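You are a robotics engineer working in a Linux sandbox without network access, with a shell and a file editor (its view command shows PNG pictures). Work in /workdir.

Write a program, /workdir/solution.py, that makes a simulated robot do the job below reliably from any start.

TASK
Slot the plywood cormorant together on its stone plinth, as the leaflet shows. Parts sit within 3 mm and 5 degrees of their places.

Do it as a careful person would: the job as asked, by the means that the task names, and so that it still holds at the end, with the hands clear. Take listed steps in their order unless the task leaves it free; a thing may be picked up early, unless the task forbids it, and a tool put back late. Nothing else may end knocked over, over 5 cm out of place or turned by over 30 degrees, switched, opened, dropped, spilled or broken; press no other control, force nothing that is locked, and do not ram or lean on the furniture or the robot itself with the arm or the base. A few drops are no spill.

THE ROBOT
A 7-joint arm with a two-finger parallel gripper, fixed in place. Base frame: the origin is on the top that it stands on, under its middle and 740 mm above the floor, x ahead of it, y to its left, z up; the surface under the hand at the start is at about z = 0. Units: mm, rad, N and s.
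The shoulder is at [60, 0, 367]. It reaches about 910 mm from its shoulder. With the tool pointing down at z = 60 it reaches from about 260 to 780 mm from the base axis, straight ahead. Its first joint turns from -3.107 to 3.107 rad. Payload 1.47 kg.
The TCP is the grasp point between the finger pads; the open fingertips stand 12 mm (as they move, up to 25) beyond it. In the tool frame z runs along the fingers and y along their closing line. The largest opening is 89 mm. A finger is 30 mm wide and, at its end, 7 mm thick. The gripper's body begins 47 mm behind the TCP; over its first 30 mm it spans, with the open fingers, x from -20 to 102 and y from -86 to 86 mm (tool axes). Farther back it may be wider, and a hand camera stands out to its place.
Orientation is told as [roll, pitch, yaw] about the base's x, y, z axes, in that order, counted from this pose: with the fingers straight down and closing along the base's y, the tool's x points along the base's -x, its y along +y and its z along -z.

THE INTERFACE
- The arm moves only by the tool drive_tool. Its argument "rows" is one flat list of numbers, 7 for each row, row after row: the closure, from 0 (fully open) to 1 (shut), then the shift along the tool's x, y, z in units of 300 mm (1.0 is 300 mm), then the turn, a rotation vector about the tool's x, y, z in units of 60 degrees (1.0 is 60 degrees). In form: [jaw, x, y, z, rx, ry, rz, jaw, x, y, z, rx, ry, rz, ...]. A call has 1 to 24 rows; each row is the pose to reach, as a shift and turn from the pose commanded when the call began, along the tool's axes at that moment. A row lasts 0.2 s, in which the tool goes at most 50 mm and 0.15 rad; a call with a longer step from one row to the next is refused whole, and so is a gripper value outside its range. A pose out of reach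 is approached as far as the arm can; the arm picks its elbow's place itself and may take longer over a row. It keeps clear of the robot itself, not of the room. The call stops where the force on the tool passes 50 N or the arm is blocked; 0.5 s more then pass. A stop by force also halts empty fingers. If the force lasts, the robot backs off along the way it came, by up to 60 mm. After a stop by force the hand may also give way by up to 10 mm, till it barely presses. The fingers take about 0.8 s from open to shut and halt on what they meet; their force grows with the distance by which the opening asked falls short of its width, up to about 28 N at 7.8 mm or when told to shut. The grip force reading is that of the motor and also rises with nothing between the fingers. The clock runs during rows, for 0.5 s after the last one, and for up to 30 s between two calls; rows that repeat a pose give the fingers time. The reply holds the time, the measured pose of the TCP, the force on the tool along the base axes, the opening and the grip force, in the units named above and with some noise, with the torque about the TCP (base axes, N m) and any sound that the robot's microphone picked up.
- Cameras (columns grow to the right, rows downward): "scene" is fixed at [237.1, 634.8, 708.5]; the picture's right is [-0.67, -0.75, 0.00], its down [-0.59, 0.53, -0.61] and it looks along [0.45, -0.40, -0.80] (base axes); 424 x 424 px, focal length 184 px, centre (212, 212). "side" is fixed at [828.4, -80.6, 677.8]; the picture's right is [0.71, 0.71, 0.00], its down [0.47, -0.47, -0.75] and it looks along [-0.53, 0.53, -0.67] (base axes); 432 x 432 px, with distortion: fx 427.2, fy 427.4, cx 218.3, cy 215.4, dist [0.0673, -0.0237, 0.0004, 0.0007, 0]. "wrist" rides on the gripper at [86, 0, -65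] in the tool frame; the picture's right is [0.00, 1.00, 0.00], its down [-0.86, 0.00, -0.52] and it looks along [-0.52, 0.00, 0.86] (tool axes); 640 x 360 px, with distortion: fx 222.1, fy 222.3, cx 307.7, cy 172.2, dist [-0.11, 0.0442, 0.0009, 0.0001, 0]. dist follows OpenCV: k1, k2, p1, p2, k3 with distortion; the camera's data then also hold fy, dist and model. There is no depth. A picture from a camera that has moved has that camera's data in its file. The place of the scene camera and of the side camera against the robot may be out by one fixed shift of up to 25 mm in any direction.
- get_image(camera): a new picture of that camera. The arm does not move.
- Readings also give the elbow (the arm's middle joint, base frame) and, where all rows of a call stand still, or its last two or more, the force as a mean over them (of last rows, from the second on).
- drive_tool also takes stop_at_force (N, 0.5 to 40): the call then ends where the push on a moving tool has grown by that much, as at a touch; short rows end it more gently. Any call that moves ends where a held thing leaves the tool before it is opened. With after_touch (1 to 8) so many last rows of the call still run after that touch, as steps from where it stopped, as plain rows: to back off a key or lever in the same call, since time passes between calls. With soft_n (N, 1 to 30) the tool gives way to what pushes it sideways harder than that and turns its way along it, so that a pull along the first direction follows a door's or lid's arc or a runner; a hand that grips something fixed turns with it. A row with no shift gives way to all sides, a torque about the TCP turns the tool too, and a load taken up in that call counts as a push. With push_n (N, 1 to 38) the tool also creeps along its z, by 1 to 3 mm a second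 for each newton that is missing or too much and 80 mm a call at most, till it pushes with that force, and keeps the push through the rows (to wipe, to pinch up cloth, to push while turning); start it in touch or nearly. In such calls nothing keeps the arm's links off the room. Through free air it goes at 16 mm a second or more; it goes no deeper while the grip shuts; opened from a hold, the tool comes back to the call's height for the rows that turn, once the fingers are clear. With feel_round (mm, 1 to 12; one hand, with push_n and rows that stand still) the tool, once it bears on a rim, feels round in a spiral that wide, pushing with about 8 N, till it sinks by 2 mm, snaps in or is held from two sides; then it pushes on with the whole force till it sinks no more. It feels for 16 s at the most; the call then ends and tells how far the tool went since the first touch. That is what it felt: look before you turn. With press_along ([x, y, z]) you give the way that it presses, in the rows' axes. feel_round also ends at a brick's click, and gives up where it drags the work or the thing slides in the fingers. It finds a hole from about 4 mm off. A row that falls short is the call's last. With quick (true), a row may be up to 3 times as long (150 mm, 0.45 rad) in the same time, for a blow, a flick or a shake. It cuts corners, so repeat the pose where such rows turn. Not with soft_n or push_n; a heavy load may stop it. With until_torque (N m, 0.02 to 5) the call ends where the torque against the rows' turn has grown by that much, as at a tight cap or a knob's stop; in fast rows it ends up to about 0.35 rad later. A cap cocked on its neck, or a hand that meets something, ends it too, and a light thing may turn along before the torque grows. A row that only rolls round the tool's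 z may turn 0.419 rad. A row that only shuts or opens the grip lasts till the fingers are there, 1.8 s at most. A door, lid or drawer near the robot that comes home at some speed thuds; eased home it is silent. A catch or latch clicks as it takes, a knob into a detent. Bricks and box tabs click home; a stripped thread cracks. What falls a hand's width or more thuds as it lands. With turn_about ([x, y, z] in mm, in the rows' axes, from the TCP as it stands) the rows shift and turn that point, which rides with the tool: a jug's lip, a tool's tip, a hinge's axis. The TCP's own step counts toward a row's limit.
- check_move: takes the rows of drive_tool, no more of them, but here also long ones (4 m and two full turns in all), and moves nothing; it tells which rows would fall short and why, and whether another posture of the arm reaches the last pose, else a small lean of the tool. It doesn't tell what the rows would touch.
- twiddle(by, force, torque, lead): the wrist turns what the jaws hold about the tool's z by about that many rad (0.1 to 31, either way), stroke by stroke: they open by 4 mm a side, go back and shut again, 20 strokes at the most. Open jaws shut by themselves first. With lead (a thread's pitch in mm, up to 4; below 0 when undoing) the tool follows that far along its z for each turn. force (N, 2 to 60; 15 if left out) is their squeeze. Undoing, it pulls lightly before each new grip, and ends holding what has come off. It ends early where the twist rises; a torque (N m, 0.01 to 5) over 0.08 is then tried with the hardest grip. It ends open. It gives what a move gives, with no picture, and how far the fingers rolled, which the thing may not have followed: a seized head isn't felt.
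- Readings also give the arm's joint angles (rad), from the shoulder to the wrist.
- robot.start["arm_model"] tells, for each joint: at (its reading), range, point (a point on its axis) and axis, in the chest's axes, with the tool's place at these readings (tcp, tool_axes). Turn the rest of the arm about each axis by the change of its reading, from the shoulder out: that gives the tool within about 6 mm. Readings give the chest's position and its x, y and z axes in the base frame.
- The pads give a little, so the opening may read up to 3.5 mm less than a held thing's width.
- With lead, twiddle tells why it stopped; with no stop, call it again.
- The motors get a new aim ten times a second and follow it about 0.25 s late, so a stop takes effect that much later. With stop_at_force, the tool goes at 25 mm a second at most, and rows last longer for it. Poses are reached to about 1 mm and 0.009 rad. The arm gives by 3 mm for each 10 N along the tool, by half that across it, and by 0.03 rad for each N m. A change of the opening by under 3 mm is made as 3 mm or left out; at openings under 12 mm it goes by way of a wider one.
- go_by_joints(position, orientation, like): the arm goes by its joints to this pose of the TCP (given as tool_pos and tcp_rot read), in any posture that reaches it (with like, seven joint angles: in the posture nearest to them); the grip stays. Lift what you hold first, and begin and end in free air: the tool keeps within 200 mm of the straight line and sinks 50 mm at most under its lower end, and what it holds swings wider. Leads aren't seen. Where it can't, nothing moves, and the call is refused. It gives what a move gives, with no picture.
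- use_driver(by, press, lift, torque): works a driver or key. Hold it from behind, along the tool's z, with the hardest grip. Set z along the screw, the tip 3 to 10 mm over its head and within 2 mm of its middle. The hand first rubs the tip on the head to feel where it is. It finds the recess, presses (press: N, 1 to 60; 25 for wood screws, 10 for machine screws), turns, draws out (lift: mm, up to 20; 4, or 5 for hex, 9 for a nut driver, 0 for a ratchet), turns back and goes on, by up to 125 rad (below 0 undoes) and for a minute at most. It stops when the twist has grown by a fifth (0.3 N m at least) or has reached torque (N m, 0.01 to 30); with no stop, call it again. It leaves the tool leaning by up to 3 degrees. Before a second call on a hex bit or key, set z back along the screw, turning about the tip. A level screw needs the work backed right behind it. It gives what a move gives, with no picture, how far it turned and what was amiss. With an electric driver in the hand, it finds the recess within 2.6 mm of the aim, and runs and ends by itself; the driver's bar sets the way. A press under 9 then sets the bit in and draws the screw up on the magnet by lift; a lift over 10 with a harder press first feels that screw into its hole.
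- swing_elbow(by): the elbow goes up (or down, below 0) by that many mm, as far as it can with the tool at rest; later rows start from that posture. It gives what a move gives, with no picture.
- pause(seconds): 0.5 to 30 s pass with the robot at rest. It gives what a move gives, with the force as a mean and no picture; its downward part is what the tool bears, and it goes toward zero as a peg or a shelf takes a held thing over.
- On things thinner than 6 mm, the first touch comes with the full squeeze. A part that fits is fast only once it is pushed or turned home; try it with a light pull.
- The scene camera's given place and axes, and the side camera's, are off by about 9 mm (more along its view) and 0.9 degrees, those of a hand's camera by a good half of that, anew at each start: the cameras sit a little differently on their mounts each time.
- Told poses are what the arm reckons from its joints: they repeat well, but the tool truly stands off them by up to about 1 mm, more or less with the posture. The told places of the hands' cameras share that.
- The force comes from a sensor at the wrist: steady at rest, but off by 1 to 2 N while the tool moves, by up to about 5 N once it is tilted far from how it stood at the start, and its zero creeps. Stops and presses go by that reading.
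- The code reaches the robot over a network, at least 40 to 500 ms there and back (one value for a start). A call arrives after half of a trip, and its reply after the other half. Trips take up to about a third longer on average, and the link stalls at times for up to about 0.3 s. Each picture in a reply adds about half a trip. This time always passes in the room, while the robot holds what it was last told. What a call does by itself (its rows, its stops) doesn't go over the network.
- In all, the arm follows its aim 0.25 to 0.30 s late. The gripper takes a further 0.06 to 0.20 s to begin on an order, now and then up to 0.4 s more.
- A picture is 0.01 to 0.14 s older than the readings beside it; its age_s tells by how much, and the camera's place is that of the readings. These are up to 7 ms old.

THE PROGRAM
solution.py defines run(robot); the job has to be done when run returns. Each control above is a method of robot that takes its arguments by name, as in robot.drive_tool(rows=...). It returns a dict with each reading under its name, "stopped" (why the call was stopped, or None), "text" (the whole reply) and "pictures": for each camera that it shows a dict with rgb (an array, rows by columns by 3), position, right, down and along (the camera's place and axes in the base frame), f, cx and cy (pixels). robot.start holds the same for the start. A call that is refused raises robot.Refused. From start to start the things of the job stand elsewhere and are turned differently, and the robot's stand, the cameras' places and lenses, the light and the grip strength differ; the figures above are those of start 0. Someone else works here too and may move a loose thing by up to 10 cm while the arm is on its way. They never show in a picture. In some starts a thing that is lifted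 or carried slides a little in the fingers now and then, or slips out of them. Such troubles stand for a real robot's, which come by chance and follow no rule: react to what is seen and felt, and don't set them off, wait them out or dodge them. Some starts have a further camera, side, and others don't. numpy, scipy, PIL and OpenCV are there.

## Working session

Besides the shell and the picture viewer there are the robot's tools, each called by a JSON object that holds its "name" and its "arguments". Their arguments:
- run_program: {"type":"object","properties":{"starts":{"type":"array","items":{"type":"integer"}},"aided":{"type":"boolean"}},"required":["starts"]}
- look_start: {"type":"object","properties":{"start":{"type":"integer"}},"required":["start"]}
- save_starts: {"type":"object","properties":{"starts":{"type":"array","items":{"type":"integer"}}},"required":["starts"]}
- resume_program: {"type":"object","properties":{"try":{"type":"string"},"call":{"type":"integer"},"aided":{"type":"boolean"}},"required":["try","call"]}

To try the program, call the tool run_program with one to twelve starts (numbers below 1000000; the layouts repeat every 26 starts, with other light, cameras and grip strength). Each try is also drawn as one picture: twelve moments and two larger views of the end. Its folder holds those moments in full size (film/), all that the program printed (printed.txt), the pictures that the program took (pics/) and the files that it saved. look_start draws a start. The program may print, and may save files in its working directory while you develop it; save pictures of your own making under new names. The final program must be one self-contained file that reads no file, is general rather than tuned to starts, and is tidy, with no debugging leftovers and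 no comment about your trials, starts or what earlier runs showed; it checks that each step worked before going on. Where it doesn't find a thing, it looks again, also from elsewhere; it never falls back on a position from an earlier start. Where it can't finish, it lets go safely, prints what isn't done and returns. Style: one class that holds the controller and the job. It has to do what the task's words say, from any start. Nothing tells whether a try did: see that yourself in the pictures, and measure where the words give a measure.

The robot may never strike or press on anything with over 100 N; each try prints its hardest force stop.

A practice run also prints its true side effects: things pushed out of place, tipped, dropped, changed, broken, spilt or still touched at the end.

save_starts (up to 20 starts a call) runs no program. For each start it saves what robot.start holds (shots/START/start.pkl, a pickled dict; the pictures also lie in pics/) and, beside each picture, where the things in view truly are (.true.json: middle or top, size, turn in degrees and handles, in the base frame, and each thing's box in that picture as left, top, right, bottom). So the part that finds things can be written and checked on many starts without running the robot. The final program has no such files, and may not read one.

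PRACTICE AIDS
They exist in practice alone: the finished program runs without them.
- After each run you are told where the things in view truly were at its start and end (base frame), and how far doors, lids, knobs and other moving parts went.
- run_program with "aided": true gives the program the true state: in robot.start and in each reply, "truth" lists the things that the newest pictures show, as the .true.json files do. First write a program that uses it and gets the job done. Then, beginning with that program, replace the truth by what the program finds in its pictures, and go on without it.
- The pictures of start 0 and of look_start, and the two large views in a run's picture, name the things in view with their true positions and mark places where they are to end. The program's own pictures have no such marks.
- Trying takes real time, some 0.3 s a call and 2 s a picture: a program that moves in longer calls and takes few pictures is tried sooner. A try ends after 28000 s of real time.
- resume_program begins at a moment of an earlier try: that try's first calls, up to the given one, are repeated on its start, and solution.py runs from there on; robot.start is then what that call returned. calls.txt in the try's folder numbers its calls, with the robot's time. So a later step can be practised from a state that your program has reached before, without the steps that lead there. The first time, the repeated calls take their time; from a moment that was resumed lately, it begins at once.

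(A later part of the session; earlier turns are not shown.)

```bash
cd /workdir; cat src/b4_grips.py src/c_motion.py
```

```text
def flips(name):
    """The turns that leave a part looking the same."""
    return [turn(Z, 0), turn(Z, 180)] if name in RIB_SLOTS or name == 'wave' else [turn(Z, 0)]


# A grip is a cost, the tool's pose in the part's frame, and the opening before and after it.

def top_grips(name):
    """Grips on the faces that leave the part's slots and foot free."""
    x, z = JOINTS[name].hold
    best = 16 if name == 'white' else 0
    for flip, side, lean in itertools.product(flips(name)[:1 + bool(x)], (0, 180), range(-56, 57, 8)):
        tips = flip @ shift((x, 0, z + 15 * abs(np.sin(np.radians(lean))))) @ turn(Y, lean) @ turn(Z, side)
        yield 0.2 * abs(lean - best), tips @ DOWN @ shift(-fingertip(6) * Z), 16


def face_grips(name):
    """Grips on the faces from all round the rim."""
    shape = SOLIDS[name]
    for point, side, lean in itertools.product(shape.rim[::4], (0, 180), (0, -25, 25)):
        x, _, z = point - shape.centre
        tips = shift(point) @ turn(Y, np.degrees(np.arctan2(x, z)) + lean) @ turn(Z, side) @ shift(-15 * Z)
        if lookup(shape.depth, apply(tips, [[5 * Z]])[..., ::2] - shape.origin) > 4:
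            yield 4 + 0.1 * abs(lean) + 0.05 * np.hypot(x, z), tips @ DOWN @ shift(-fingertip(6) * Z), 20


def edge_grips(name):
    """Grips on opposite points of the rim. Where the tool is tilted, the fingertips' corners hold the part."""
    shape = SOLIDS[name]
    normals = unit(gaussian_filter1d(shape.normals, 1, axis=0, mode='wrap'))
    chords = shape.rim[:, None] - shape.rim
    widths, squareness = norm(chords, axis=2), (unit(chords) * normals[:, None]).sum(2)
    slopes = np.degrees(np.arccos(np.clip(np.minimum(squareness, squareness.T), -1, 1)))
    taken = set()
    for one, other in sorted(np.argwhere((slopes < 24) & (widths > 15) & (widths < 82)), key=lambda at: slopes[*at]):
        middle, across = (shape.rim[one] + shape.rim[other]) / 2, unit(chords[one, other])
        cell = (*np.round(middle / 8), *np.round(across * 3))
        if cell not in taken:
            taken.add(cell)
            cost = 0.2 * slopes[one, other] + 0.05 * norm(np.cross(shape.centre - middle, across))
            for up, tilt in itertools.product((Y, -Y), (0, -25, 25, -32, 32, -50, 50, -56, 56, -62, 62)):
                tips = frame(np.array([np.cross(up, across), across, -up]).T, middle - 2.5 * up) @ turn(Y, tilt)
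                grip = tips @ shift((15 * np.sign(tilt), 0, -fingertip(widths[one, other])))
                yield cost + 0.03 * abs(tilt), grip, min(widths[one, other] + 12, STROKE)


class Cormorant:
    """Controls the arm and builds the cormorant. A step that fails raises RuntimeError and is tried anew."""

    def __init__(self, robot):
        self.robot, self.now = robot, robot.start
        self.arm = {key: np.array(value, float) for key, value in self.now['arm_model'].items()}
        self.chest = frame(np.array(self.now['chest axes']).T, self.now['chest position'])
        self.opening = STROKE
        self.held = self.grip = None
        self.mount, self.white = np.zeros(6), np.ones(3, np.float32)
        self.ground, self.headroom = BOARD[2], 180
        self.board, self.walls, self.doubt = None, [], False
        self.poses, self.racks, self.built = {}, {}, []
        self.random = np.random.default_rng(0)

    # ---- the arm ----

    def tool(self):
        return frame(Rotation.from_euler('xyz', self.now['tcp_rot']).as_matrix(), self.now['tool_pos']) @ DOWN

    def forward(self, joints):
        """The tool's pose at these joint angles, with each joint's axis and a point on it."""
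        pose, axes, points = self.chest, [], []
        for axis, point, angle in zip(self.arm['axis'], self.arm['point'], joints - self.arm['at']):
            axes.append(pose[:3, :3] @ axis)
            points.append(apply(pose, point))
            pose = pose @ shift(point) @ spin(axis * angle) @ shift(-point)
        return pose @ frame(self.arm['tool_axes'].T, self.arm['tcp']), np.array(axes), np.array(points)

    def solve(self, goal, joints=None):
        """Joint angles for a pose, or None: those nearest to the given ones, or else with the elbow straight up."""
        fresh = joints is None
        if fresh:
            azimuth = np.arctan2(goal[1, 3], goal[0, 3] - 60)
            joints = (azimuth, 0.5, 0, 1.8, 0, 0.84, wrap(azimuth - np.radians(heading(goal))))
        joints, (low, high) = np.array(joints, float), self.arm['range'].T
        for _ in range(20):
            pose, axes, points = self.forward(joints)
            error = np.r_[goal[:3, 3] - pose[:3, 3], 300 * rotation_vector(goal @ inv(pose))]
            if norm(error) < 1:
                joints[6] = wrap(joints[6]) if fresh else joints[6]
                return joints if np.all((joints > low + 0.1) & (joints < high - 0.1)) else None
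            jacobian = np.vstack([np.cross(axes, pose[:3, 3] - points).T, 300 * axes.T])
            jacobian[:, 2] *= not fresh
            step = jacobian.T @ np.linalg.solve(jacobian @ jacobian.T + 100 * np.eye(6), error)
            joints += step * min(1, 0.6 / abs(step).max())
        return None

    def take(self, reply):
        """Keeps a reply's readings, and track of the held part."""
        self.now = reply
        if self.held:
            self.poses[self.held] = self.tool() @ inv(self.grip)
            if reply['width'] < 3 or 'left the tool' in (reply['stopped'] or ''):
                name, self.held = self.held, None
                del self.poses[name]
                raise RuntimeError(f'the {name} part slipped out of the fingers')

    def drive(self, goal, step, via=(), **options):
        """Moves the tool in straight lines, by that many mm a row. Tells whether it got there."""
        corners = [self.tool(), *via, goal]
        poses = [pose for start, end in zip(corners, corners[1:]) for pose in path(start, end, step)]
        for first in range(0, len(poses), 23):
            batch = poses[first:first + 23]
            rows = [(1 - self.opening / STROKE, *change[:3, 3] / 300, *rotation_vector(change) * 3 / np.pi)
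                    for change in inv(self.tool()) @ np.array(batch + batch[-1:])]
            self.take(self.robot.drive_tool(rows=np.ravel(rows).tolist(), **options))
            if self.now['stopped'] or difference(self.tool(), batch[-1])[0] > 4:
                return False
        return True

    def move(self, goal, step=30, **options):
        if not self.drive(goal, step, **options):
            raise RuntimeError(f'the arm stopped short ({self.now["stopped"]})')

    def settle(self, goal):
        """Moves to a pose and corrects until the readings agree with it."""
        for _ in range(3):
            distance, angle = difference(self.tool(), goal)
            if distance > 0.5 or angle > 0.3:
                self.move(goal, 15)

    def swing(self, goal, joints):
        """Goes through free air by the joints."""
        angles = Rotation.from_matrix((goal @ DOWN)[:3, :3]).as_euler('xyz')
        self.take(self.robot.go_by_joints(position=goal[:3, 3].tolist(), orientation=angles.tolist(),
                                          like=joints.tolist()))
        if self.now['stopped']:
            raise RuntimeError(f'the arm stopped short ({self.now["stopped"]})')

    def set_fingers(self, opening):
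        self.opening = opening
        change = [1 - opening / STROKE] + [0] * 6
        self.take(self.robot.drive_tool(rows=change * 2))

    # ---- keeping clear ----

    def obstacles(self, without=None):
        """Points on all that is known to stand about: parts, plinth, rails and the leaflet."""
        clouds = [apply(pose, SOLIDS[name].cloud) for name, pose in self.poses.items() if name != without]
        if 'plinth' in self.poses:
            clouds.append(plan_grid(self.poses['plinth'] @ shift(30 * Z), 100, 50, 5))
        for name, rack in self.racks.items():
            half_length = np.ptp([x for x, z in OUTLINES[name] if z < 25]) / 2
            clouds.append(plan_grid(rack @ shift(RAIL_HEIGHT * Z), max(half_length, 35), 12, 4))
        clouds += [plan_grid(wall @ turn(X, 79) @ shift(140 * Y), 400, 140, 20) for wall in self.walls]
        return np.vstack([np.empty((0, 3))] + [cloud.reshape(-1, 3) for cloud in clouds])

    def clearance(self, tool, opening, obstacles, loaded=False):
        """The room around the hand at a pose, and around what it holds if loaded."""
        solids = [(tool, np.vstack([hand_boxes(opening), WRIST_BOXES]))]
        if loaded:
            solids.append((tool @ inv(self.grip), SOLIDS[self.held].box[None]))
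        return min(min(box_gap(boxes, apply(inv(pose), obstacles)),
                       apply(pose, box_corners(boxes))[:, 2].min() - self.ground - self.headroom)
                   for pose, boxes in solids)

    def route(self, goal, opening):
        """The lowest clear way to a pose, or None: up to one gate, by the joints to another, and down."""
        start, obstacles = self.tool(), self.obstacles(self.held)

        def clear(poses, opening):
            return all(self.clearance(pose, opening, obstacles, bool(self.held)) > 18 for pose in poses)

        def gate(end, height, opening, like=None):
            for inset in (1, 0.88, 0.76):
                pose = frame(end[:3, :3], (*end[:2, 3] * inset, max(height, end[2, 3])))
                joints = self.solve(pose, like)
                if joints is not None and clear(path(end, pose, 20)[-1 if inset == 1 else 1:], opening):
                    return pose, joints
            return None, None

        for height in np.arange(min(start[2, 3], goal[2, 3]), 460, 20):
            first, begin = gate(start, height, self.now['width'], self.now['joint angles'])
            last, end = gate(goal, height, opening)
            if first is not None and last is not None:
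                count = int(abs(end - begin).max() / 0.04) + 2
                between = [self.forward(joints)[0] for joints in np.linspace(begin, end, count)]
                if clear(between, opening):
                    return first, between, last, end
        return None

    def travel(self, goal, opening):
        """Takes the hand to a pose, to arrive that far open, if there is a way. Tells whether there was."""
        route = self.solve(goal) is not None and self.route(goal, self.now['width'] if self.held else opening)
        if not route:
            return False
        first, between, last, joints = route
        if self.held:
            self.move(goal, 22, via=[first, *between[5:-3:5], last])
            return True
        if difference(self.tool(), first)[0] > 1:
            self.move(first)
        if opening != self.opening:
            self.set_fingers(opening)
        self.swing(last, joints)
        if difference(last, goal)[0] > 1:
            self.move(goal)
        return True
```

```bash
cd /workdir; cat src/d_vision.py
```

```text
    # ---- pictures ----

    def look(self):
        """Takes a picture with the hand's camera."""
        picture = self.robot.get_image(camera='wrist')['pictures']['wrist']
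        axes = Rotation.from_matrix(np.array([picture['right'], picture['down'], picture['along']]).T)
        lens = np.array([[picture['f'], 0, picture['cx']], [0, picture.get('fy', picture['f']), picture['cy']],
                         [0, 0, 1]])
        view = SimpleNamespace(rgb=picture['rgb'].astype(np.float32) / 255, lens=lens, paints={},
                               told=frame(axes.as_matrix(), picture['position']),
                               dist=np.array(picture.get('dist', np.zeros(5)), float))
        height, width = view.rgb.shape[:2]
        pixels = np.mgrid[1.5:height:4, 1.5:width:4][::-1].transpose(1, 2, 0)
        rays = np.insert(cv2.undistortPoints(pixels.reshape(-1, 1, 2), lens, view.dist)[:, 0], 2, 1, axis=1)
        eye = inv(self.tool()) @ self.camera(view)
        clear = np.ones(len(rays), bool)
        for box in hand_boxes(self.now['width']):
            enter, leave = box_crossing(box + [[-2], [2]], eye[:3, 3], 300 * rays @ eye[:3, :3].T)
            clear &= enter >= leave
        view.clear = cv2.resize(clear.reshape(pixels.shape[:2]).astype(np.float32), (width, height))
        view.clear[:3] = view.clear[-3:] = view.clear[:, :3] = view.clear[:, -3:] = 0
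        return view

    def camera(self, view):
        return view.told @ nudge(self.mount)

    def project(self, points, view):
        camera = self.camera(view)
        local = (points - camera[:3, 3]) @ camera[:3, :3]
        x, y = np.moveaxis(np.clip(local[..., :2] / np.maximum(local[..., 2:], 1), -3, 3), -1, 0)
        k1, k2, p1, p2, k3 = view.dist
        r = x * x + y * y
        gain = 1 + r * (k1 + r * (k2 + r * k3)) + 2 * (p1 * y + p2 * x)
        return np.stack([x * gain + p2 * r, y * gain + p1 * r], -1) * view.lens.diagonal()[:2] + view.lens[:2, 2]

    def paint(self, name, view):
        """How well each pixel matches a thing's colour, from 0 to 1."""
        if name not in view.paints:
            hsv = cv2.cvtColor(cv2.GaussianBlur(view.rgb, (0, 0), 0.6) / self.white, cv2.COLOR_RGB2HSV)
            hsv[..., 0] = (hsv[..., 0] + 40) % 360 - 40
            match = 0
            for ranges in PAINTS[name]:
                low, high = np.array(ranges, np.float32).T
                margin = np.minimum(hsv - low, high - hsv) / np.float32([4, 0.08, 0.08])
                match = np.maximum(match, np.clip(margin.min(2) + 0.5, 0, 1))
            view.paints[name] = match
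        return view.paints[name]

    def covered(self, name, points, view, poses):
        """Which points lie behind a known thing, or in front of one that has the same colour as the named."""
        covered = np.zeros(len(points), bool)
        for other, pose in poses.items():
            shape, eye = SOLIDS[other], apply(inv(pose), self.camera(view)[:3, 3])
            rays = (apply(inv(pose), points) - eye) * (3 if alike(name, other) else 0.99)
            enter, leave = box_crossing(shape.box, eye, rays)
            near = enter < leave
            if near.any():
                stops = eye + rays[near, None] * np.linspace(enter[near], leave[near], 10).T[..., None]
                covered[near] |= (lookup(shape.depth, stops[..., ::2] - shape.origin) > 0).any(1)
        return covered

    # ---- measuring a pose from a thing's silhouette ----

    def silhouette(self, name, poses, view):
        """The visible silhouette: its points on the thing, their pixels and the outward directions there.

        A lying part's rim is in shade, so the outline of its upper face stands in.
        """
        pose, edges = poses[name], SOLIDS[name].edges
        sights = apply(inv(pose), self.camera(view)[:3, 3]) - edges[:, 0]
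        facing = np.einsum('nij,nj->ni', edges[:, 2:], sights) > 0
        outward = unit(np.cross(sights, edges[:, 1])) * norm(sights, axis=1)[:, None] / view.lens[0, 0]
        outward *= np.sign((outward * (edges[:, 2] + edges[:, 3] * (not lying(pose)))).sum(1))[:, None]
        points, ahead, beside = (apply(pose, edges[:, 0] + step) for step in (0, edges[:, 1], 2.5 * outward))
        pixels = self.project(points, view)
        normals = unit(self.project(ahead, view) - pixels)[:, ::-1] * (1, -1)
        normals *= np.sign(((self.project(beside, view) - pixels) * normals).sum(1))[:, None]
        if lying(pose):
            seen = facing[:, 1] & (edges[:, 3, 1] * pose[2, 1] > 0.1)
            poses = {other: poses[other] for other in poses if other != name}
        else:
            seen = (facing[:, 0] != facing[:, 1]) & (points[:, 2] > self.ground + RAIL_HEIGHT + 1)
        seen &= lookup(view.clear, pixels[:, None])[:, 0] > 0.9
        seen[seen] = ~self.covered(name, beside[seen], view, poses)
        return edges[seen, 0], pixels[seen], normals[seen]

    def edges(self, name, poses, view, reach):
        """Seeks the silhouette's edge up to reach pixels from where it is expected.

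        Gives the points for which it was found, where, the outward directions, and how many were sought.
        """
        points, pixels, normals = self.silhouette(name, poses, view)
        if not len(points):
            return points, pixels, normals, 0
        steps = np.arange(-reach - 4, reach + 4.1, 0.25)
        lines = pixels[:, None] + steps[:, None] * normals[:, None]
        along = normals[:, None, ::-1] * (1, -1)
        match, colour = (sum(lookup(image, lines + side * along) for side in (-1, 0, 1)) / 3
                         for image in (self.paint(name, view), view.rgb))
        if lying(poses[name]):
            match *= colour.max(2) / ((match * colour.max(2)).max(1, keepdims=True) + 0.02)
        rows = np.arange(len(points))
        drop = -12 * gaussian_filter1d(match, 5, axis=1, order=1)
        rough = (drop * np.exp(-0.3 * (steps / reach) ** 2))[:, 16:-16].argmax(1) + 16
        contrast = colour[rows, rough - 7] - colour[rows, rough + 7]
        slope = -gaussian_filter1d(np.einsum('nsc,nc->ns', colour, contrast), 3, axis=1, order=1)
        fine = np.where(abs(np.arange(len(steps)) - rough[:, None]) <= 6, slope, -1).argmax(1)
        before, peak, after = (slope[rows, fine + k] for k in (-1, 0, 1))
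        offset = steps[fine] + 0.125 * np.clip((after - before) / (2 * peak - before - after + 1e-9), -1, 1)
        found = (drop[rows, rough] > 0.4) & (abs(fine - rough) < 6)
        return points[found], (pixels + offset[:, None] * normals)[found], normals[found], len(points)

    def fit(self, names, views, spread, reaches=(5, 2, 1.5), pivot=None, mount=0):
        """Moves the named things as one until their silhouettes match the pictures.

        spread is how far they may be off, in mm and degrees along and about the axes of the pivot (or of the
        first thing); mount is the same for the camera on the hand. Gives the new poses and the share of the
        silhouettes that was found.
        """
        start = {name: self.poses[name] for name in names}
        pivot = start[names[0]] if pivot is None else pivot
        scale = np.r_[spread, np.zeros(6) + mount]
        free, change = scale > 0, np.r_[np.zeros(6), self.mount]

        def moved():
            return {name: pivot @ nudge(change) @ inv(pivot) @ pose for name, pose in start.items()}

        def misses(values):
            change[free] = values
            self.mount, poses = change[6:], moved()
            return np.concatenate([((self.project(apply(poses[name], points), view) - pixels) * normals).sum(1)
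                                   for name, view, points, pixels, normals, _ in found])

        for reach in reaches:
            poses, tolerance = {**self.poses, **moved()}, 0.2 * reach + 0.1
            found = [(name, view, *self.edges(name, poses, view, reach)) for name in names for view in views]
            best = least_squares(lambda values: np.r_[soften(misses(values) / tolerance), values / scale[free]],
                                 change[free], x_scale=scale[free], max_nfev=15).x
            matched = (abs(misses(best)) < 1).sum()
        return moved(), matched / max(20, sum(sought for *_, sought in found))

    # ---- searching ----

    def likeness(self, points, views, images):
        """The mean of an image of each view at these points, over the views that show them."""
        total = count = 0
        for view, image in zip(views, images):
            pixels = self.project(points, view)
            clear = lookup(view.clear, pixels)
            total, count = total + clear * lookup(image, pixels), count + clear
        return total / np.maximum(count, 2)

    def patches(self, name, view):
        """The distance in pixels to where a part's colour shows, below 0 within; known look-alikes are left out."""
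        mask = cv2.medianBlur(np.uint8(self.paint(name, view) > 0.5), 3)
        for other, pose in self.poses.items():
            if other != name and alike(name, other):
                box = SOLIDS[other].box * 1.03
                layers = [np.insert(np.array(OUTLINES[other], float), 1, y, axis=1) for y in np.arange(*box[:, 1], 1.5)]
                for layer in np.int32(self.project(apply(pose, layers), view) + 0.5):
                    cv2.polylines(cv2.fillPoly(mask, [layer], 0), [layer], True, 0, 2)
        return signed_distance(mask)

    def agreement(self, probes, centres, turns, views, patches, blur):
        """For many poses of a part, how nearly its rim runs along the patches' edges and its face lies within."""
        points = np.einsum('nij,spj->snpi', turns.as_matrix(), probes, optimize=True) + centres[:, None]
        total = count = 0
        for view, patch in zip(views, patches):
            pixels = self.project(np.float32(points), view)
            size = norm(centres - view.told[:3, 3], axis=1)[:, None] / view.lens[0, 0]
            front, back, inner = lookup(patch, pixels) * size
            clear = lookup(view.clear, pixels[0])
            rim, face = (1 / (1 + (miss / blur) ** 2) for miss in (np.maximum(front, back), np.maximum(inner, 0)))
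            total, count = total + (clear * rim * face).mean(1), count + clear.mean(1)
        return total / np.maximum(count, 2) - 0.02 * np.maximum(-3 - points[..., 2].min((0, 2)), 0)

    def search(self, name, views, area, standing):
        """Yields likely poses of a part over a grid of places, standing on the board or lying anyhow."""
        shape, patches = SOLIDS[name], [self.patches(name, view) for view in views]
        shown = np.flatnonzero(shape.rim[:, 2] > (RAIL_HEIGHT + 2 if standing else -1))
        shown = shown[np.linspace(0, len(shown) - 1, 48).astype(int)]
        rim = shape.rim[shown] - shape.centre
        probes, radius = np.array([rim + 3 * Y, rim - 3 * Y, rim - 3 * shape.normals[shown]]), norm(rim, axis=1).max()
        free = np.array((1, 1, 0, 0, 0, 1) if standing else (1,) * 6)

        grid = area * (1, 1, 0) + np.arange(3, 170, 5)[:, None, None, None] * Z
        grid = area[None] * (1, 1, 0) + (self.ground + shape.centre[2]) * Z if standing else grid
        votes = self.likeness(grid, views, [np.float32(patch < 1) for patch in patches])
        blobs, _ = label(votes > max(0.45, 0.8 * votes.max()))
        for blob in np.argsort(-np.bincount(blobs.ravel())[1:])[:4] + 1:
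            inside, count = grid[blobs == blob], 1000 if standing else 8000
            centres = (self.random.choice(inside, count) + self.random.choice(inside, count)) / 2
            turns = Rotation.from_quat(self.random.normal(size=(count, 4)) * np.r_[free[3:], 1])
            scores = self.agreement(probes[:, ::2], centres, turns, views, patches, radius / 8)
            for step, kept in zip(np.geomspace(radius / 6, 0.4, 16), np.geomspace(count / 20, 12, 16).astype(int)):
                parents = np.repeat(np.argsort(-scores)[:kept], 12)
                noise = self.random.normal(size=(len(parents), 6)) * free * step
                noise[::12] = 0
                centres, turns = centres[parents] + noise[:, :3], Rotation.from_rotvec(noise[:, 3:] * 2 / radius) * turns[parents]
                scores = self.agreement(probes, centres, turns, views, patches, 1 + step / 2)
                best = scores.reshape(-1, 12).argmax(1) + np.arange(0, len(parents), 12)
                centres, turns, scores = centres[best], turns[best], scores[best]
            best = scores.argmax()
            yield scores[best], frame(turns[best].as_matrix(), centres[best]) @ shift(-shape.centre)

    def spot_plinth(self, views, middle):
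        """Seeks the plinth's pale top about a place. Gives how well it matched, and the plinth's rough pose."""
        def pattern(x, y):
            face = (abs(x) < 100) & (abs(y) < 51)
            for name, length in (('body', 60), ('wave', 150)):
                face &= (abs(x) > length / 2) | (abs(y - JOINTS[name].seat[1, 3]) > 3.5)
            return face, (abs(x) < 115) & (abs(y) < 66)

        top = plan_grid(shift((*middle[:2], self.ground + 30)), 600, 600, 3)
        plan = np.median([lookup(view.rgb[..., 2], self.project(top, view)) for view in views], axis=0)
        score, pose = match_plan(plan, top, pattern, 43, range(0, 360, 5))
        return score, shift(-30 * Z) @ pose

    def spot_board(self, views):
        """Gives the pose of the middle of the board's top."""
        def pattern(x, y):
            beyond = np.maximum(abs(x) - BOARD[0], abs(y) - BOARD[1])
            return beyond < 0, abs(beyond) < 30

        top = plan_grid(shift(self.poses['plinth'][:3, 3]), 640, 640, 5)
        return match_plan(self.likeness(top, views, [self.paint('board', view) for view in views]) ** 2, top, pattern, 88, range(180))[1]

    def balance_white(self, view):
        """Takes the colour of the light from the plinth's top."""
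        top = plan_grid(self.poses['plinth'] @ shift(30 * Z), 80, 40, 8)
        colours = lookup(view.rgb, self.project(top, view)).reshape(-1, 3)
        self.white = np.median(colours / (colours[:, 1:2] + 1e-3), axis=0)
        view.paints.clear()
```

```bash
cd /workdir; cat src/e_job.py
```

```text
    # ---- finding things ----

    def tour(self, poses):
        """Takes a picture from each of the poses that can be reached."""
        for pose in poses:
            if self.travel(pose, STROKE):
                yield self.look()

    def overview(self):
        """Looks over the table from high up until the plinth shows. Gives that picture."""
        for azimuth, pitch in itertools.product((25, -20, 70), (-25, -5)):
            self.drive(shift((410 - self.tool()[2, 3]) * Z) @ self.tool(), 30)
            pose = shift(60 * X) @ turn(Z, azimuth) @ shift((400, 0, 430)) @ turn(Y, pitch) @ turn(X, 180)
            self.swing(pose, self.solve(pose))
            view = self.look()
            score, plinth = self.spot_plinth([view], self.camera(view)[:3, 3])
            if score > 0.6:
                self.poses['plinth'] = plinth
                return view
        raise RuntimeError('the plinth is not to be seen')

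    def sweep(self, middle):
        """Pictures of the board from above its four quarters, from slightly different places each time."""
        views = []
        for x, y in np.array(((-180, -80), (180, -80), (180, 80), (-180, 80))) + self.random.uniform(-20, 20, (4, 2)):
            over = [middle @ shift((x * inset, y, 260)) @ turn(Z, yaw * np.sign(y)) @ turn(X, 180)
                    for inset in (1, 0.5) for yaw in (90, -90)]
            views += itertools.islice(self.tour(over), 1)
        return views

    def explore(self):
        """Finds the plinth, calibrates the hand's camera on it, and finds the board, the parts and their racks."""
        views = [self.overview()]
        self.balance_white(views[0])
        plinth = self.poses['plinth']
        self.walls = [plinth @ turn(Z, side) @ shift(195 * Y) for side in (0, 180)]
        azimuth = np.degrees(np.arctan2(plinth[1, 3], plinth[0, 3] - 60))
        views += self.tour(viewpoint(apply(plinth, 30 * Z), distance, azimuth + yaw, pitch, roll)
                           for distance, yaw, pitch, roll in ((320, 135, 0, 0), (300, 90, 10, 20), (290, 45, -20, 0),
                                                              (310, -45, 0, -20), (290, -90, -20, 0),
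                                                              (310, -135, 10, 0)))
        views += self.sweep(plinth)
        poses, support = self.fit(['plinth'], views, (10, 10, 3, 0, 0, 5), (10, 6, 3, 1.5), mount=(6, 6, 6, 1, 1, 1))
        if support < 0.75:
            raise RuntimeError('the plinth could not be measured')
        self.poses.update(poses)
        self.ground, board = poses['plinth'][2, 3], self.spot_board(views)
        for name in PARTS:
            self.seek(name, views, board)
        if 'body' not in self.poses:
            raise RuntimeError('the body was not found')
        behind = apply(inv(board), self.poses['body'][:3, 3])[1] > 0
        self.walls = [board @ turn(Z, 0 if behind else 180) @ shift((BOARD[1] + 10) * Y)]
        self.racks = {name: self.poses[name] for name in PARTS if name in self.poses and self.standing(name)}
        self.board, self.headroom = board, 0

    def survey(self):
        """Finds the sculpture and all loose parts anew."""
        self.doubt, self.headroom = True, 190
        views = self.sweep(self.board)
        known, (_, spotted) = self.poses['plinth'], self.spot_plinth(views, self.board[:3, 3])
        for pose in (known, spotted, spotted @ turn(Z, 180)):
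            self.poses.update(self.carried(self.stack('plinth'), pose))
            if self.measure_sculpture(views, (12, 6, 3, 1.5)):
                break
        else:
            self.poses.update(self.carried(self.stack('plinth'), known))
            raise RuntimeError('the sculpture was not found')
        for name in PARTS:
            if name not in self.built:
                self.seek(name, views, self.board)
        self.doubt, self.headroom = False, 0

    def seek(self, name, views, board):
        """Finds a loose part in the pictures, or forgets its pose."""
        if name in self.poses and self.measure(name, views):
            return
        for standing in (True, False):
            self.poses.pop(name, None)
            area = plan_grid(board, *np.add(BOARD[:2], 0 if standing else 150), 4)
            for _, self.poses[name] in self.search(name, views, area, standing)[:3]:
                if self.measure(name, views):
                    return
        self.poses.pop(name, None)

    def standing(self, name):
        return self.poses[name][2, 2] > 0.97 and abs(self.poses[name][2, 3] - self.ground) < 4

    def measure(self, name, views):
        """Corrects the pose of a loose part from pictures. Tells whether they show it there."""
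        pose, centre = self.poses[name], shift(SOLIDS[name].centre)
        free, support = self.fit([name], views, (4, 4, 4, 5, 5, 5), pivot=pose @ centre)
        if self.standing(name):
            self.poses[name] = shift((*pose[:2, 3], self.ground)) @ turn(Z, heading(pose))
            upright, upright_support = self.fit([name], views, (5, 5, 0.5, 0, 0, 5))
            if upright_support > max(0.4, support - 0.08):
                self.poses[name] = shift((self.ground - upright[name][2, 3]) * Z) @ upright[name]
                return True
        self.poses[name] = free[name] if support > 0.4 else pose
        return support > 0.4

    def close_looks(self, name):
        """Takes pictures of a thing from nearby, one after another from different sides."""
        pose, obstacles = self.poses[name], self.obstacles()
        target = apply(pose, SOLIDS[name].centre)
        yaws = list(heading(pose) + np.arange(45, 360, 90))
        while yaws:
            yaw = min(yaws, key=lambda yaw: abs(wrap(np.radians(yaw - heading(self.tool())))))
            yaws.remove(yaw)
            poses = (leaned_out(viewpoint(target, distance, yaw, slant=0.6), target, lean)
                     for lean in (0, 15, 30) for distance in range(190, 300, 25))
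            roomy = (pose for pose in poses if self.clearance(pose, STROKE, obstacles) > 22 and self.strain([pose]) < 3)
            yield from itertools.islice(self.tour(roomy), 1)

    def locate(self, name):
        """Measures a loose part from nearby; searches the table if it is not where it was."""
        for _ in range(2):
            views = []
            for view in self.close_looks(name) if name in self.poses else ():
                views.append(view)
                if len(views) > 1 and self.measure(name, views):
                    return
            self.survey()
        raise RuntimeError(f'the {name} part was not found')

    # ---- the sculpture ----

    def stack(self, base):
        """A thing and all that has been built onto it."""
        return [base] + [name for part in self.built if JOINTS[part].base == base for name in self.stack(part)]

    def carried(self, names, pose):
        """The poses of things when the first goes to that pose and the rest go along."""
        return {name: pose @ inv(self.poses[names[0]]) @ self.poses[name] for name in names}

    def seat(self, name):
        return self.poses[JOINTS[name].base] @ JOINTS[name].seat

    def measure_sculpture(self, views, reaches=(5, 2, 1.5)):
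        """Corrects the sculpture's place, and its lean in the joints. Tells whether the pictures show it there."""
        poses, support = self.fit(self.stack('plinth'), views, (5, 5, 1, 0, 0, 3), reaches)
        if support < 0.5:
            return False
        self.poses.update(poses)
        if 'body' in self.built:
            self.poses.update(self.fit(self.stack('body'), views, (0.5, 0.3, 0.5, 1, 0, 0.3), (3, 1.5))[0])
        for base in ('plinth', 'body')[:1 + ('body' in self.built)]:
            height = self.ground if base == 'plinth' else self.seat(base)[2, 3]
            level = shift((height - self.poses[base][2, 3]) * Z)
            self.poses.update(self.carried(self.stack(base), level @ self.poses[base]))
        return True

    def inspect(self, name):
        """Tells whether a part is seen to sit in its seat, and counts it as built if so."""
        views, centre = [], shift(SOLIDS[name].centre)
        for view in self.close_looks(name):
            views.append(view)
            if len(views) > 1 and self.measure_sculpture(views):
                seat = self.poses[name] = self.seat(name)
                poses, support = self.fit([name], views, (2, 2, 3, 2, 2, 2), pivot=seat @ centre)
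                distance, angle = difference(seat @ centre, poses[name] @ centre)
                if support > 0.4 and distance < 2.5 and angle < 4.5:
                    self.built.append(name)
                    return True
        return False

    # ---- choosing a grip ----

    def strain(self, poses):
        """A cost for nearing the wrist's or the elbow's limit at these poses; infinite if one is out of reach."""
        postures = [self.solve(pose) for pose in poses]
        if any(joints is None for joints in postures):
            return np.inf
        elbow, wrist = np.array(postures)[:, [3, 6]].T
        return 10 * max(0, 0.7 - elbow.min()) + 8 * max(0, abs(wrist).max() - 2.5) + 0.3 * np.ptp(wrist)

    def plan(self, name, pose, grips, seats, joint):
        """The best way to take a part from a pose to one of the seats, or None."""
        best, others = None, self.obstacles(name)
        around = np.vstack([others, apply(pose, SOLIDS[name].cloud)])

        def room(poses, opening, obstacles):
            gap = 5
            for tool in poses:
                gap = min(gap, self.clearance(tool, opening, obstacles))
                if gap < 0.5:
                    return np.inf
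            return 2 * (5 - gap)

        for cost, grip, opening in sorted(grips, key=lambda grip: grip[0]):
            pick, places = pose @ grip, [(index, seat @ grip) for index, seat in enumerate(seats)]
            places = [(index, place) for index, place in places if max(pick[2, 2], place[2, 2]) < -0.42]
            limit = best.cost if best else np.inf
            if places and cost < limit:
                cost += room((pick @ shift(-back * Z) for back in (0, 20, 45)), opening, around)
            for index, place in places if cost < limit else ():
                rise = 0
                while rise <= joint.play and (gap := self.clearance(shift(rise * Z) @ place, opening, others)) < 1.8:
                    rise += 2 - gap
                if rise <= joint.play:
                    stations = [shift(height * Z) @ place for height in (rise + 5, 30, 50, 70, 95)]
                    total = cost + 0.3 * rise + room(stations, opening, others)
                    total += self.strain([pick, pick @ shift(-45 * Z), shift(45 * Z) @ pick, place, stations[2]])
                    if total < (best.cost if best else np.inf):
                        best = SimpleNamespace(cost=total, grip=grip, opening=opening, index=index, rise=rise)
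        return best

    def rack_seats(self, name):
        """Poses for a part in the empty racks that are long enough, its own first."""
        def empty(rack):
            return all(norm(apply(pose, SOLIDS[other].centre)[:2] - rack[:2, 3]) > 35
                       for other, pose in self.poses.items() if other != name)

        racks = [rack for other, rack in sorted(self.racks.items(), key=lambda item: item[0] != name)
                 if empty(rack) and (other == name or name != 'body')]
        return [rack @ turn(Z, flip) for rack in racks[:4] for flip in (0, 180)]

    def free_places(self, name, attitude):
        """Poses for a part that rests on the board in an attitude, the roomiest first."""
        shape, obstacles = SOLIDS[name], self.obstacles(name)
        points = apply(attitude, shape.cloud - shape.centre)
        low = cKDTree(obstacles[obstacles[:, 2] < 150, :2])
        places = plan_grid(self.board, BOARD[0] - 40, BOARD[1] - 40, 15).reshape(-1, 3)
        room = low.query(places[:, None, :2] + points[::8, :2])[0].min(1)
        merit = np.minimum(room, 40) - 0.03 * abs(norm(places[:, :2], axis=1) - 480) + self.random.normal(0, 2, len(room))
        return [shift(place - points[:, 2].min() * Z) @ attitude @ shift(-shape.centre)
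                for place in places[np.argsort(-merit)[:2]]]

    # ---- handling ----

    def pick(self, name, way):
        """Takes a part and lifts it clear."""
        pose = self.poses[name] @ way.grip
        if not self.travel(pose @ shift(-45 * Z), way.opening):
            raise RuntimeError(f'there is no way to the {name} part')
        self.settle(pose @ shift(-28 * Z))
        if not self.drive(pose, 4, stop_at_force=5) and difference(self.tool(), pose)[0] > 3:
            raise RuntimeError(f'the fingers met something beside the {name} part')
        self.set_fingers(0)
        if not max(3, way.opening - 20) < self.now['width'] < way.opening - 3:
            raise RuntimeError(f'the fingers missed the {name} part')
        error = inv(self.tool()) @ pose
        self.held, self.grip = name, way.grip @ shift(-error[:3, 3] * (1, 0, 1))
        self.move(shift(45 * Z) @ self.tool(), 8)

    def release(self, opening):
        """Lets go and draws the fingers back."""
        self.held = None
        self.set_fingers(opening)
        self.drive(self.tool() @ shift(-45 * Z), 12)

    def measure_grip(self, view):
        """Gives how far the held part has surely slid down in the fingers; one held by its rim is measured anew."""
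        name, tool = self.held, self.tool()
        if self.now['width'] > 10:
            poses, support = self.fit([name], [view], (2, 1, 2, 3, 5, 3), (15, 8, 3, 1.5), pivot=tool)
            if support > 0.4:
                self.grip = inv(poses[name]) @ tool
            return 0
        poses, _ = self.fit([name], [view], (0, 0.5, 3, 0, 0, 0.2), (8, 3, 1.5), pivot=tool)
        return np.clip((self.poses[name] - poses[name])[2, 3] - 3, 0, 6)

    def lower(self, height, push):
        """Goes down to a height. After a touch the hand gives way, which leads it toward a slot's middle."""
        for turn_number in range(4):
            start = self.tool()
            if self.drive(shift((height - start[2, 3]) * Z) @ start, 1.5, stop_at_force=push):
                return
            if self.tool()[2, 3] < height + 2 or turn_number and start[2, 3] - self.tool()[2, 3] < 0.5:
                return

    def insert(self, way, seat, joint):
        """Lowers the held part into a slot and lets go; where it meets the rim, tries a little to each side.

        seat(view) gives the pose in which the part is to end.
        """
        if not self.travel(shift((joint.entry + 20) * Z) @ seat(None) @ self.grip, 0):
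            raise RuntimeError(f'there is no way to carry the {self.held} part')
        for x, y in ((0, 0), (0, 0), (1.5, 0), (-1.5, 0), (0, 1.2), (0, -1.2), (2.5, 0), (-2.5, 0)):
            view = self.look()
            slide = self.measure_grip(view)
            home = seat(view) @ shift((x, y, 0)) @ self.grip
            self.settle(shift((joint.entry + slide + 7) * Z) @ home)
            self.lower(home[2, 3] + way.rise, joint.push)
            height = self.tool()[2, 3] - home[2, 3]
            if height - slide < max(joint.play, way.rise + 1.5):
                self.release(way.opening)
                return
            self.move(shift((joint.entry + 20 - height) * Z) @ self.tool(), 6)
        raise RuntimeError(f'the {self.held} part does not go in')

    def fit_in(self, name, way):
        """Slots the held part into the sculpture, aiming anew by each picture."""
        def seat(view):
            if view:
                base = JOINTS[name].base
                names = ['orange', 'yellow', 'red'] if base == 'orange' else self.stack(base)
                poses, support = self.fit(names, [view], (0, 2, 0, 0, 0, 0.5 * (base == 'plinth')),
                                          pivot=self.seat(name))
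                if support < 0.3:
                    self.doubt = True
                    raise RuntimeError('the sculpture is not where it was')
                self.poses.update(poses)
            return self.seat(name) @ flips(name)[way.index]

        self.insert(way, seat, JOINTS[name])

    def put_back(self):
        """Stands the held part in an empty rack, or else sets it down on the board."""
        name, opening = self.held, min(self.now['width'] + 10, STROKE)
        pose, grips = self.poses[name], [(0, self.grip, opening)]
        for seats, joint in ((self.rack_seats(name), INTO_RACK),
                             (self.free_places(name, frame(pose[:3, :3])), ONTO_BOARD)):
            way = self.plan(name, pose, grips, seats, joint)
            if way:
                self.insert(way, lambda view: seats[way.index], joint)
                return

    def transfer(self, name, grips, seats, joint):
        """Moves a part to one of the seats, if there is a way. Tells whether there was."""
        way = self.plan(name, self.poses[name], grips, seats, joint)
        if way:
            self.pick(name, way)
            self.insert(way, lambda view: seats[way.index], joint)
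        return bool(way)

    def rescue(self, name):
        """Brings a part that cannot be fitted from where it is one step on: into a rack, or to a better place."""
        pose, grips, racks = self.poses[name], [*face_grips(name), *edge_grips(name)], self.rack_seats(name)
        if name == 'wave' and abs(pose[2, 0]) < 0.9:
            racks += [rack @ shift((-12, 0, 75)) @ turn(Y, 90) for rack in racks]
        if self.transfer(name, grips, racks, INTO_RACK):
            return
        flat = turn(X, np.copysign(90, pose[2, 1]))
        for yaw in self.random.permutation(range(0, 360, 30)):
            for place in self.free_places(name, turn(Z, yaw) @ flat):
                if self.plan(name, place, grips, racks, INTO_RACK) and self.transfer(name, grips, [place], ONTO_BOARD):
                    return
        if not self.transfer(name, grips, self.free_places(name, frame(pose[:3, :3])), ONTO_BOARD):
            raise RuntimeError(f'the {name} part cannot be taken from where it is')

    # ---- the job ----

    def install(self, name):
        """One step toward bringing a part to its seat."""
        self.locate(name)
        seats = [self.seat(name) @ flip for flip in flips(name)]
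        way = self.plan(name, self.poses[name], top_grips(name), seats, JOINTS[name])
        if not way:
            self.rescue(name)
            return
        self.pick(name, way)
        self.fit_in(name, way)
        if not self.inspect(name):
            raise RuntimeError(f'the {name} part does not sit in its place')

    def step(self):
        if self.held:
            self.put_back()
        elif self.opening == 0:
            self.release(min(self.now['width'] + 10, STROKE))
        elif self.board is None:
            self.explore()
        elif self.doubt:
            self.survey()
        else:
            self.install(next(name for name in PARTS if name not in self.built))

    def build(self):
        steps = Counter()
        while len(self.built) < len(PARTS) and steps[len(self.built)] < 12:
            steps[len(self.built)] += 1
            try:
                self.step()
            except (RuntimeError, self.robot.Refused) as setback:
                print(f'Setback: {setback}.')
        missing = [name for name in PARTS if name not in self.built]
        print(f'Not done: {", ".join(missing)}.' if missing else 'The cormorant is complete.')


def run(robot):
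    Cormorant(robot).build()
```

```bash
cd /workdir; cat dev/h.py dev/collect.py dev/off.py dev/d1.py dev/d2.py dev/build.py dev/data.py; ls runs
```

```text
import pickle,time,traceback
np.set_printoptions(precision=1,suppress=True,linewidth=200)
def six(T): return np.r_[T[:3,3],np.degrees(rotation_vector(T))]
class Dev(Cormorant):
    log=[]; tag=''; truth=[]; full=[]
    def say(s,*a):
        s.full.append('%.0f '%s.now['t']+' '.join(str(x) for x in a))
    def look(s):
        r=s.robot; got=[]
        s.robot=SimpleNamespace(get_image=lambda camera:(got.append(r.get_image(camera=camera)),got[0])[1])
        try: v=super().look()
        finally: s.robot=r
        d=got[0]; s.truth=d.get('truth') or []; s.watch(); v.n=len(s.log)
        st=dict(poses={k:p.copy() for k,p in s.poses.items()},racks=dict(s.racks),built=list(s.built),held=s.held,grip=s.grip,mount=s.mount.copy(),white=s.white,ground=s.ground,board=s.board,walls=s.walls,headroom=s.headroom)
        s.log.append((s.tag,s.truth,{k:x for k,x in s.now.items() if k not in('pictures','truth')},dict(d['pictures']['wrist']),st)); return v
    last={}
    def watch(s):
        for t in s.truth:
            if 'size' not in t or 'centre' not in t: continue
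            if t['name'] in('stone plinth','sculpture board'):
                o=s.last.get(t['name'])
                if o and norm(np.subtract(o['centre'],t['centre']))>2.5: s.say('MOVED',t['name'],o['centre'],t['centre'],o['yaw'],t['yaw']); print(s.full[-1])
                s.last[t['name']]=t
    def off(s,n,T=None):
        T=s.poses[n] if T is None else T; b=SOLIDS[n].box; c=apply(T,b.mean(0)); z=b[1]-b[0]
        ts=[t for t in s.now.get('truth') or s.truth if 'size' in t and 'centre' in t and abs(t['size'][0]-z[0])<1.6 and abs(t['size'][2]-z[2])<.9]
        P=s.last.get('stone plinth')
        if not ts or not P: return '?'
        t=min(ts,key=lambda t:norm(t['centre']-c)); d=P['centre']-apply(s.poses['plinth'],15*Z)
        return '%s tilt %s'%(T[:3,:3].T@(t['centre']-c-d),t['tilt'])
    def fit(s,names,views,spread,*a,**k):
        p,sup=super().fit(names,views,spread,*a,**k); n=names[0]; c=shift(SOLIDS[n].centre)
        s.say('   fit',n,len(names),[v.n for v in views] if len(views)<5 else len(views),six(inv(s.poses[n]@c)@p[n]@c),'%.2f'%sup); return p,sup
    def survey(s):
        s.tag='survey'; s.say('survey'); super().survey(); s.say('mount',s.mount,'ground %.1f'%s.ground,'missing',[n for n in PARTS if n not in s.poses])
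    def explore(s):
        s.tag='explore'; super().explore(); s.say('mount',s.mount,'ground %.1f'%s.ground,'missing',[n for n in PARTS if n not in s.poses])
    def locate(s,n):
        s.tag='loc_'+n; super().locate(n); s.say('located',n,s.off(n))
    def inspect(s,n):
        s.tag='insp_'+n; ok=super().inspect(n); s.say('INSPECT',n,ok,s.off(n,s.seat(n))); return ok
    def plan(s,n,*a,**k):
        t=time.process_time(); w=super().plan(n,*a,**k); s.say('plan',n,w and 'cost %.1f rise %.1f %s'%(w.cost,w.rise,six(w.grip@DOWN)),'cpu %.1f'%(time.process_time()-t)); return w
    def pick(s,n,w):
        s.tag='pick_'+n; super().pick(n,w); s.tag='held_'+n; s.say('picked',n,s.now['width'],s.off(n))
    def measure_grip(s,*a):
        o=s.off(s.held); r=super().measure_grip(*a); s.say('grip',o,'->',s.off(s.held,s.tool()@inv(s.grip)),'slide %.1f'%r); return r
    def take(s,r):
        if r.get('sound'): s.say('sound',r['sound'])
        if r['stopped'] and 'force' not in r['stopped'] and 'push' not in r['stopped']: s.say('stopped',r['stopped'][:80])
        super().take(r)
    def drive(s,g,step,**k):
        ok=super().drive(g,step,**k)
        if k.get('stop_at_force') and s.held:
            h=s.tool()[2,3]-g[2,3]; s.say('down',ok,'left %.1f'%h,s.now['ft_force'],s.off(s.held),(s.tool()-g)[:2,3])
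            if not ok and h>2: s.jams.append('%s %.0f'%(s.held,h))
        elif not ok: s.say('STOP',s.now['stopped'],s.now['ft_force'],six(inv(s.tool())@g),s.now['joint angles'])
        return ok
    jams=[]
    def swing(s,g,q):
        t=s.now['t']; q0=s.now['joint angles']; super().swing(g,q); s.say('   swing dq %.2f t %.1f err %.2f'%(abs(q-q0).max(),s.now['t']-t,abs(q-s.now['joint angles']).max()),np.array(difference(g,s.tool())))
    def route(s,g,o):
        r=super().route(g,o)
        if r is None: s.say('no route',s.tool()[:3,3],g[:3,3])
        return r
    def step(s):
        try: super().step()
        except Exception as e: s.say('SETBACK',e); raise
def run(robot):
    j=Dev(robot); t=time.time()
    try: j.build()
    except Exception: traceback.print_exc()
    finally:
        print('t',j.now['t'],'pics',len(j.log),'real %.0f cpu %.0f'%(time.time()-t,time.process_time()),'jams',j.jams)
        open('full.txt','w').write('\n'.join(j.full)+'\n'); pickle.dump(j.log,open('log.pkl','wb'))
class Collect(Dev):
    dropping=None
    def true(s,n):
        z=np.diff(SOLIDS[n].box,axis=0)[0]
        return [t for t in s.truth if 'size' in t and 'centre' in t and abs(t['size'][0]-z[0])<1.6 and abs(t['size'][2]-z[2])<.9]
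    def seat(s,n):
        b=JOINTS[n].base
        return (s.poses[b] if b=='plinth' or b in s.built else s.seat(b))@JOINTS[n].seat
    def drive(s,goal,step,via=(),**k):
        if s.dropping is None or not s.held or not len(via): return super().drive(goal,step,via=via,**k)
        c=[s.tool(),*via,goal]; P=[p for a,b in zip(c,c[1:]) for p in path(a,b,step)]
        P=[P[0]]*0+P; i=int(np.clip(s.dropping*len(P),0,len(P)-1))
        if i>15: super().drive(P[i-12],step,via=P[:i-12]); P=P[i-11:]; i=11
        P=[s.tool()] if s.dropping<0 else P[:i+3]
        rows=[(1 if j<i else .8,*d[:3,3]/300,*rotation_vector(d)*3/np.pi) for j,d in enumerate(inv(s.tool())@np.array(P+P[-1:]*2))]
        n,s.held=s.held,None; s.opening=17; s.take(s.robot.drive_tool(rows=np.ravel(rows).tolist())); del s.poses[n]
        s.say('DROP',n,'%.2f'%s.dropping,s.tool()[:3,3]); raise RuntimeError('dropped')
    def build(s):
        rng=np.random.default_rng(int(abs(sum(s.now['joint angles']))*1e4+s.now['pictures']['wrist']['rgb'].sum())); s.explore()
        k=rng.choice([0,0,1,2,2,2,3,5,8]); print('k',k)
        for _ in range(k+3):
            if len(s.built)<k:
                try: s.step()
                except RuntimeError as e: print(e)
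        for n in PARTS[k:]:
            try:
                if n not in s.poses or not s.standing(n): continue
                s.headroom=0; s.locate(n); seats=[s.seat(n)@f for f in flips(n)]
                w=s.plan(n,s.poses[n],top_grips(n),seats,JOINTS[n])
                s.pick(n,w); s.dropping=rng.uniform(-.2,1.15)
                s.travel(shift((JOINTS[n].entry+20)*Z)@seats[w.index]@s.grip,0)
            except Exception as e:
                if str(e)!='dropped': print(n,e)
                if s.held: s.held=None; s.set_fingers(20); s.poses.pop(n,None)
            d,s.dropping=s.dropping,None
            if n in s.poses: continue
            try:
                at=s.tool()[:3,3]; s.release(20); s.headroom=150; s.tag='sweep_'+n; ts={}
                for v in s.sweep(s.board):
                    s.truth=s.log[v.n][1]
                    for t in s.true(n): ts[tuple(t['centre'])]=t
                ts=[t for t in ts.values() if not any(o[:4]==n[:4] and norm(apply(p,SOLIDS[o].box.mean(0))-t['centre'])<6 for o,p in s.poses.items())]
                if not ts: print(n,'unseen'); continue
                t=ts[0]; print(n,'%.2f'%d,np.round(t['centre']-at*(1,1,0)),t['tilt'],end=' | ')
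                s.poses[n]=shift(t['centre'])@turn(Z,t['yaw'])@turn(X,90)@shift(-SOLIDS[n].box.mean(0)); s.headroom=60; s.tag='close_'+n
                list(s.close_looks(n))
            except Exception as e: print(n,'look',e)
def run(robot):
    j=Collect(robot)
    try: j.build()
    except Exception: traceback.print_exc()
    finally: open('full.txt','w').write('\n'.join(j.full)+'\n'); pickle.dump(j.log,open('log.pkl','wb'))
import pickle,glob,sys,time
src="".join(open(f"/workdir/src/{f}.py").read() for f in ("a_geometry","b_shapes","b2_solids","b3_paint","b4_grips","c_motion","d_vision","e_job"))
exec(compile(src,'/tmp/off_src.py','exec')); open('/tmp/off_src.py','w').write(src)
from sheet import sheet,label as caption
np.set_printoptions(precision=2,suppress=True,linewidth=200)
RACK=dict(wave=(240,-110),body=(90,115),white=(-300,-110),yellow=(-195,40),orange=(-300,-35),red=(-195,-35),brown=(-195,-110),tail=(-300,40),wing1=(242,40),wing2=(232,-35))
class O(Cormorant):
    def __init__(s): s.mount=np.zeros(6); s.white=np.ones(3,np.float32); s.poses={}; s.ground=12; s.random=np.random.default_rng(0)
    def tool(s): return frame(Rotation.from_euler('xyz',s.now['tcp_rot']).as_matrix()@DOWN[:3,:3],s.now['tool_pos'])
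    def view(s,l):
        s.now=l[2]; s.robot=SimpleNamespace(get_image=lambda camera:dict(pictures=dict(wrist=l[3]))); v=s.look(); v.tag=l[0]; v.truth=l[1]; return v
    def draw(s,v,names,k=2,reach=1.5):
        im=cv2.resize((v.rgb**.8*255*(.6+.4*v.clear[...,None])).astype(np.uint8),None,fx=k,fy=k,interpolation=cv2.INTER_CUBIC)
        for n in names:
            for P,c in ((s.silhouette(n,s.poses,v)[1],(255,0,255)),(s.edges(n,s.poses,v,reach)[1],(0,255,0))):
                for p in P: cv2.circle(im,tuple(np.round(((p+.5)*k-.5)*16).astype(int)),12,c,-1,cv2.LINE_AA,4)
        return caption(im,v.tag)
def six(T): return np.r_[T[:3,3],np.degrees(rotation_vector(T))]
RUNS=sorted(glob.glob('/workdir/runs/01[12]_*/log.pkl'))
from off import *
def load(f):
    st,n,sw,cl=pickle.load(open(f,'rb')); s=O(); s.__dict__.update(cl[0][4]); s.poses=dict(s.poses)
    c=apply(s.poses[n],SOLIDS[n].box.mean(0)); z=np.diff(SOLIDS[n].box,axis=0)[0]
    ts=[t for l in cl for t in l[1] if 'size' in t and 'centre' in t and abs(t['size'][0]-z[0])<1.6 and abs(t['size'][2]-z[2])<.9]
    t=min(ts,key=lambda t:norm(t['centre']-c))
    return s,st,n,[s.view(l) for l in sw],[s.view(l) for l in cl],t
def crop(s,v,c,r=60,size=200,im=None):
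    p=s.project(np.array(c,float),v); k=size/2/(r*v.lens[0,0]/norm(s.camera(v)[:3,3]-c))
    M=np.array([[k,0,size/2-k*p[0]],[0,k,size/2-k*p[1]]])
    return cv2.warpAffine((v.rgb**.8*255).astype(np.uint8) if im is None else im,M,(size,size),flags=cv2.INTER_CUBIC),M
FILES=sorted(glob.glob('/workdir/data/c_*.pkl'))
if __name__=='__main__':
    ims=[]
    for f in FILES:
        s,st,n,sw,cl,t=load(f); im=crop(s,cl[0],t['centre'],max(t['size'])*.9)[0]; cv2.putText(im,f'{st} {n} {t["tilt"]}',(2,14),0,.5,(255,0,255),1); ims.append(im)
    sheet(ims,cols=8,s=1)
from d1 import *
def err(s,n,T,t,vs):
    P=[q for v in vs for q in v.truth if q['name']=='stone plinth']; d=(P[0]['centre']-apply(s.poses['plinth'],15*Z))*(1,1,0) if P else 0
    c=apply(T,SOLIDS[n].box.mean(0))+d; tilt=np.degrees(np.arccos(np.clip(T[2,2],-1,1))); dy=(heading(T)-t['yaw']+90)%180-90
    return norm(c-t['centre']),tilt-t['tilt'],dy,c[2]-t['centre'][2]
def good(e,T): return e[0]<3.2 and abs(e[1])<7 and (abs(e[2])<8 or abs(T[2,0])>.8)
if __name__=='__main__':
  R={}
  for f in FILES[int(sys.argv[1])::2]:
    s,st,n,sw,cl,t=load(f); del s.poses[n]; t0=time.time(); out=[]
    for vs,area in ((sw,plan_grid(s.board,500,280,5)),(cl,plan_grid(shift(t['centre']),70,70,4))):
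        best=(0,None,0,0)
        for sc,s.poses[n] in s.search(n,vs,area,False):
            p,sup=s.fit([n],vs,(4,4,4,5,5,5),pivot=s.poses[n]@shift(SOLIDS[n].centre))
            if sup+.3*sc>best[0]: best=sup+.3*sc,p[n],sc,sup
        e=err(s,n,best[1],t,sw) if best[0] else (999,0,0,0); out.append((e,best)); s.poses.pop(n,None)
    (a,b0),(e,b1)=out; R[f]=b1[1] if b1[0] and good(e,b1[1]) else None
    print(st,n,t['tilt'],'sweep',np.array(a[:2]).round(),'%.2f %.2f'%b0[2:],'%.0fs'%(time.time()-t0),'close',np.array(e).round(),'%.2f %.2f'%b1[2:],'' if R[f] is not None else 'BAD','LOST'*bool(a[0]>25),flush=True)
  pickle.dump(R,open(f'/workdir/data/poses{sys.argv[1]}.pkl','wb'))
"""python dev/build.py [harness]  -> solution.py"""
import sys,glob
src=''.join(open(f).read() for f in sorted(glob.glob('/workdir/src/*.py'),key=lambda f:f.replace('b_shapes','b1')))
for h in sys.argv[1:]: src+='\n\n'+open(f'/workdir/dev/{h}.py').read()
open('/workdir/solution.py','w').write(src); compile(src,'solution.py','exec'); print(src.count('\n'),'lines')
from off import *
import os
def cases():
    out=[]
    for f in sorted(glob.glob('/workdir/runs/016_*/log.pkl')):
        L=pickle.load(open(f,'rb')); st=f.split('/')[-2][9:]
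        if st=='3': continue
        pickle.dump([l for l in L if l[0]=='explore'],open(f'/workdir/data/ex_{st}.pkl','wb'))
        for n in PARTS:
            sw=[l for l in L if l[0]=='sweep_'+n]; cl=[l for l in L if l[0]=='close_'+n]
            if len(cl)>1: pickle.dump((st,n,sw,cl),open(f'/workdir/data/c_{st}_{n}.pkl','wb')); out.append((st,n))
    return out
if __name__=='__main__':
    os.makedirs('/workdir/data',exist_ok=True); c=cases(); print(len(c))
002_start1
004_start2
005_start2
006_start2
007_start2
008_start0
009_start1
009_start10
009_start4
009_start7
010_start1
010_start10
010_start7
011_start3
011_start8
012_start0
012_start11
012_start15
012_start17
012_start21
012_start5
012_start6
012_start9
013_start1
014_start1
014_start10
014_start4
014_start7
015_start1
015_start10
015_start13
015_start16
015_start19
015_start7
016_start11
016_start12
016_start14
016_start15
016_start2
016_start3
016_start5
016_start6
016_start8
016_start9
```

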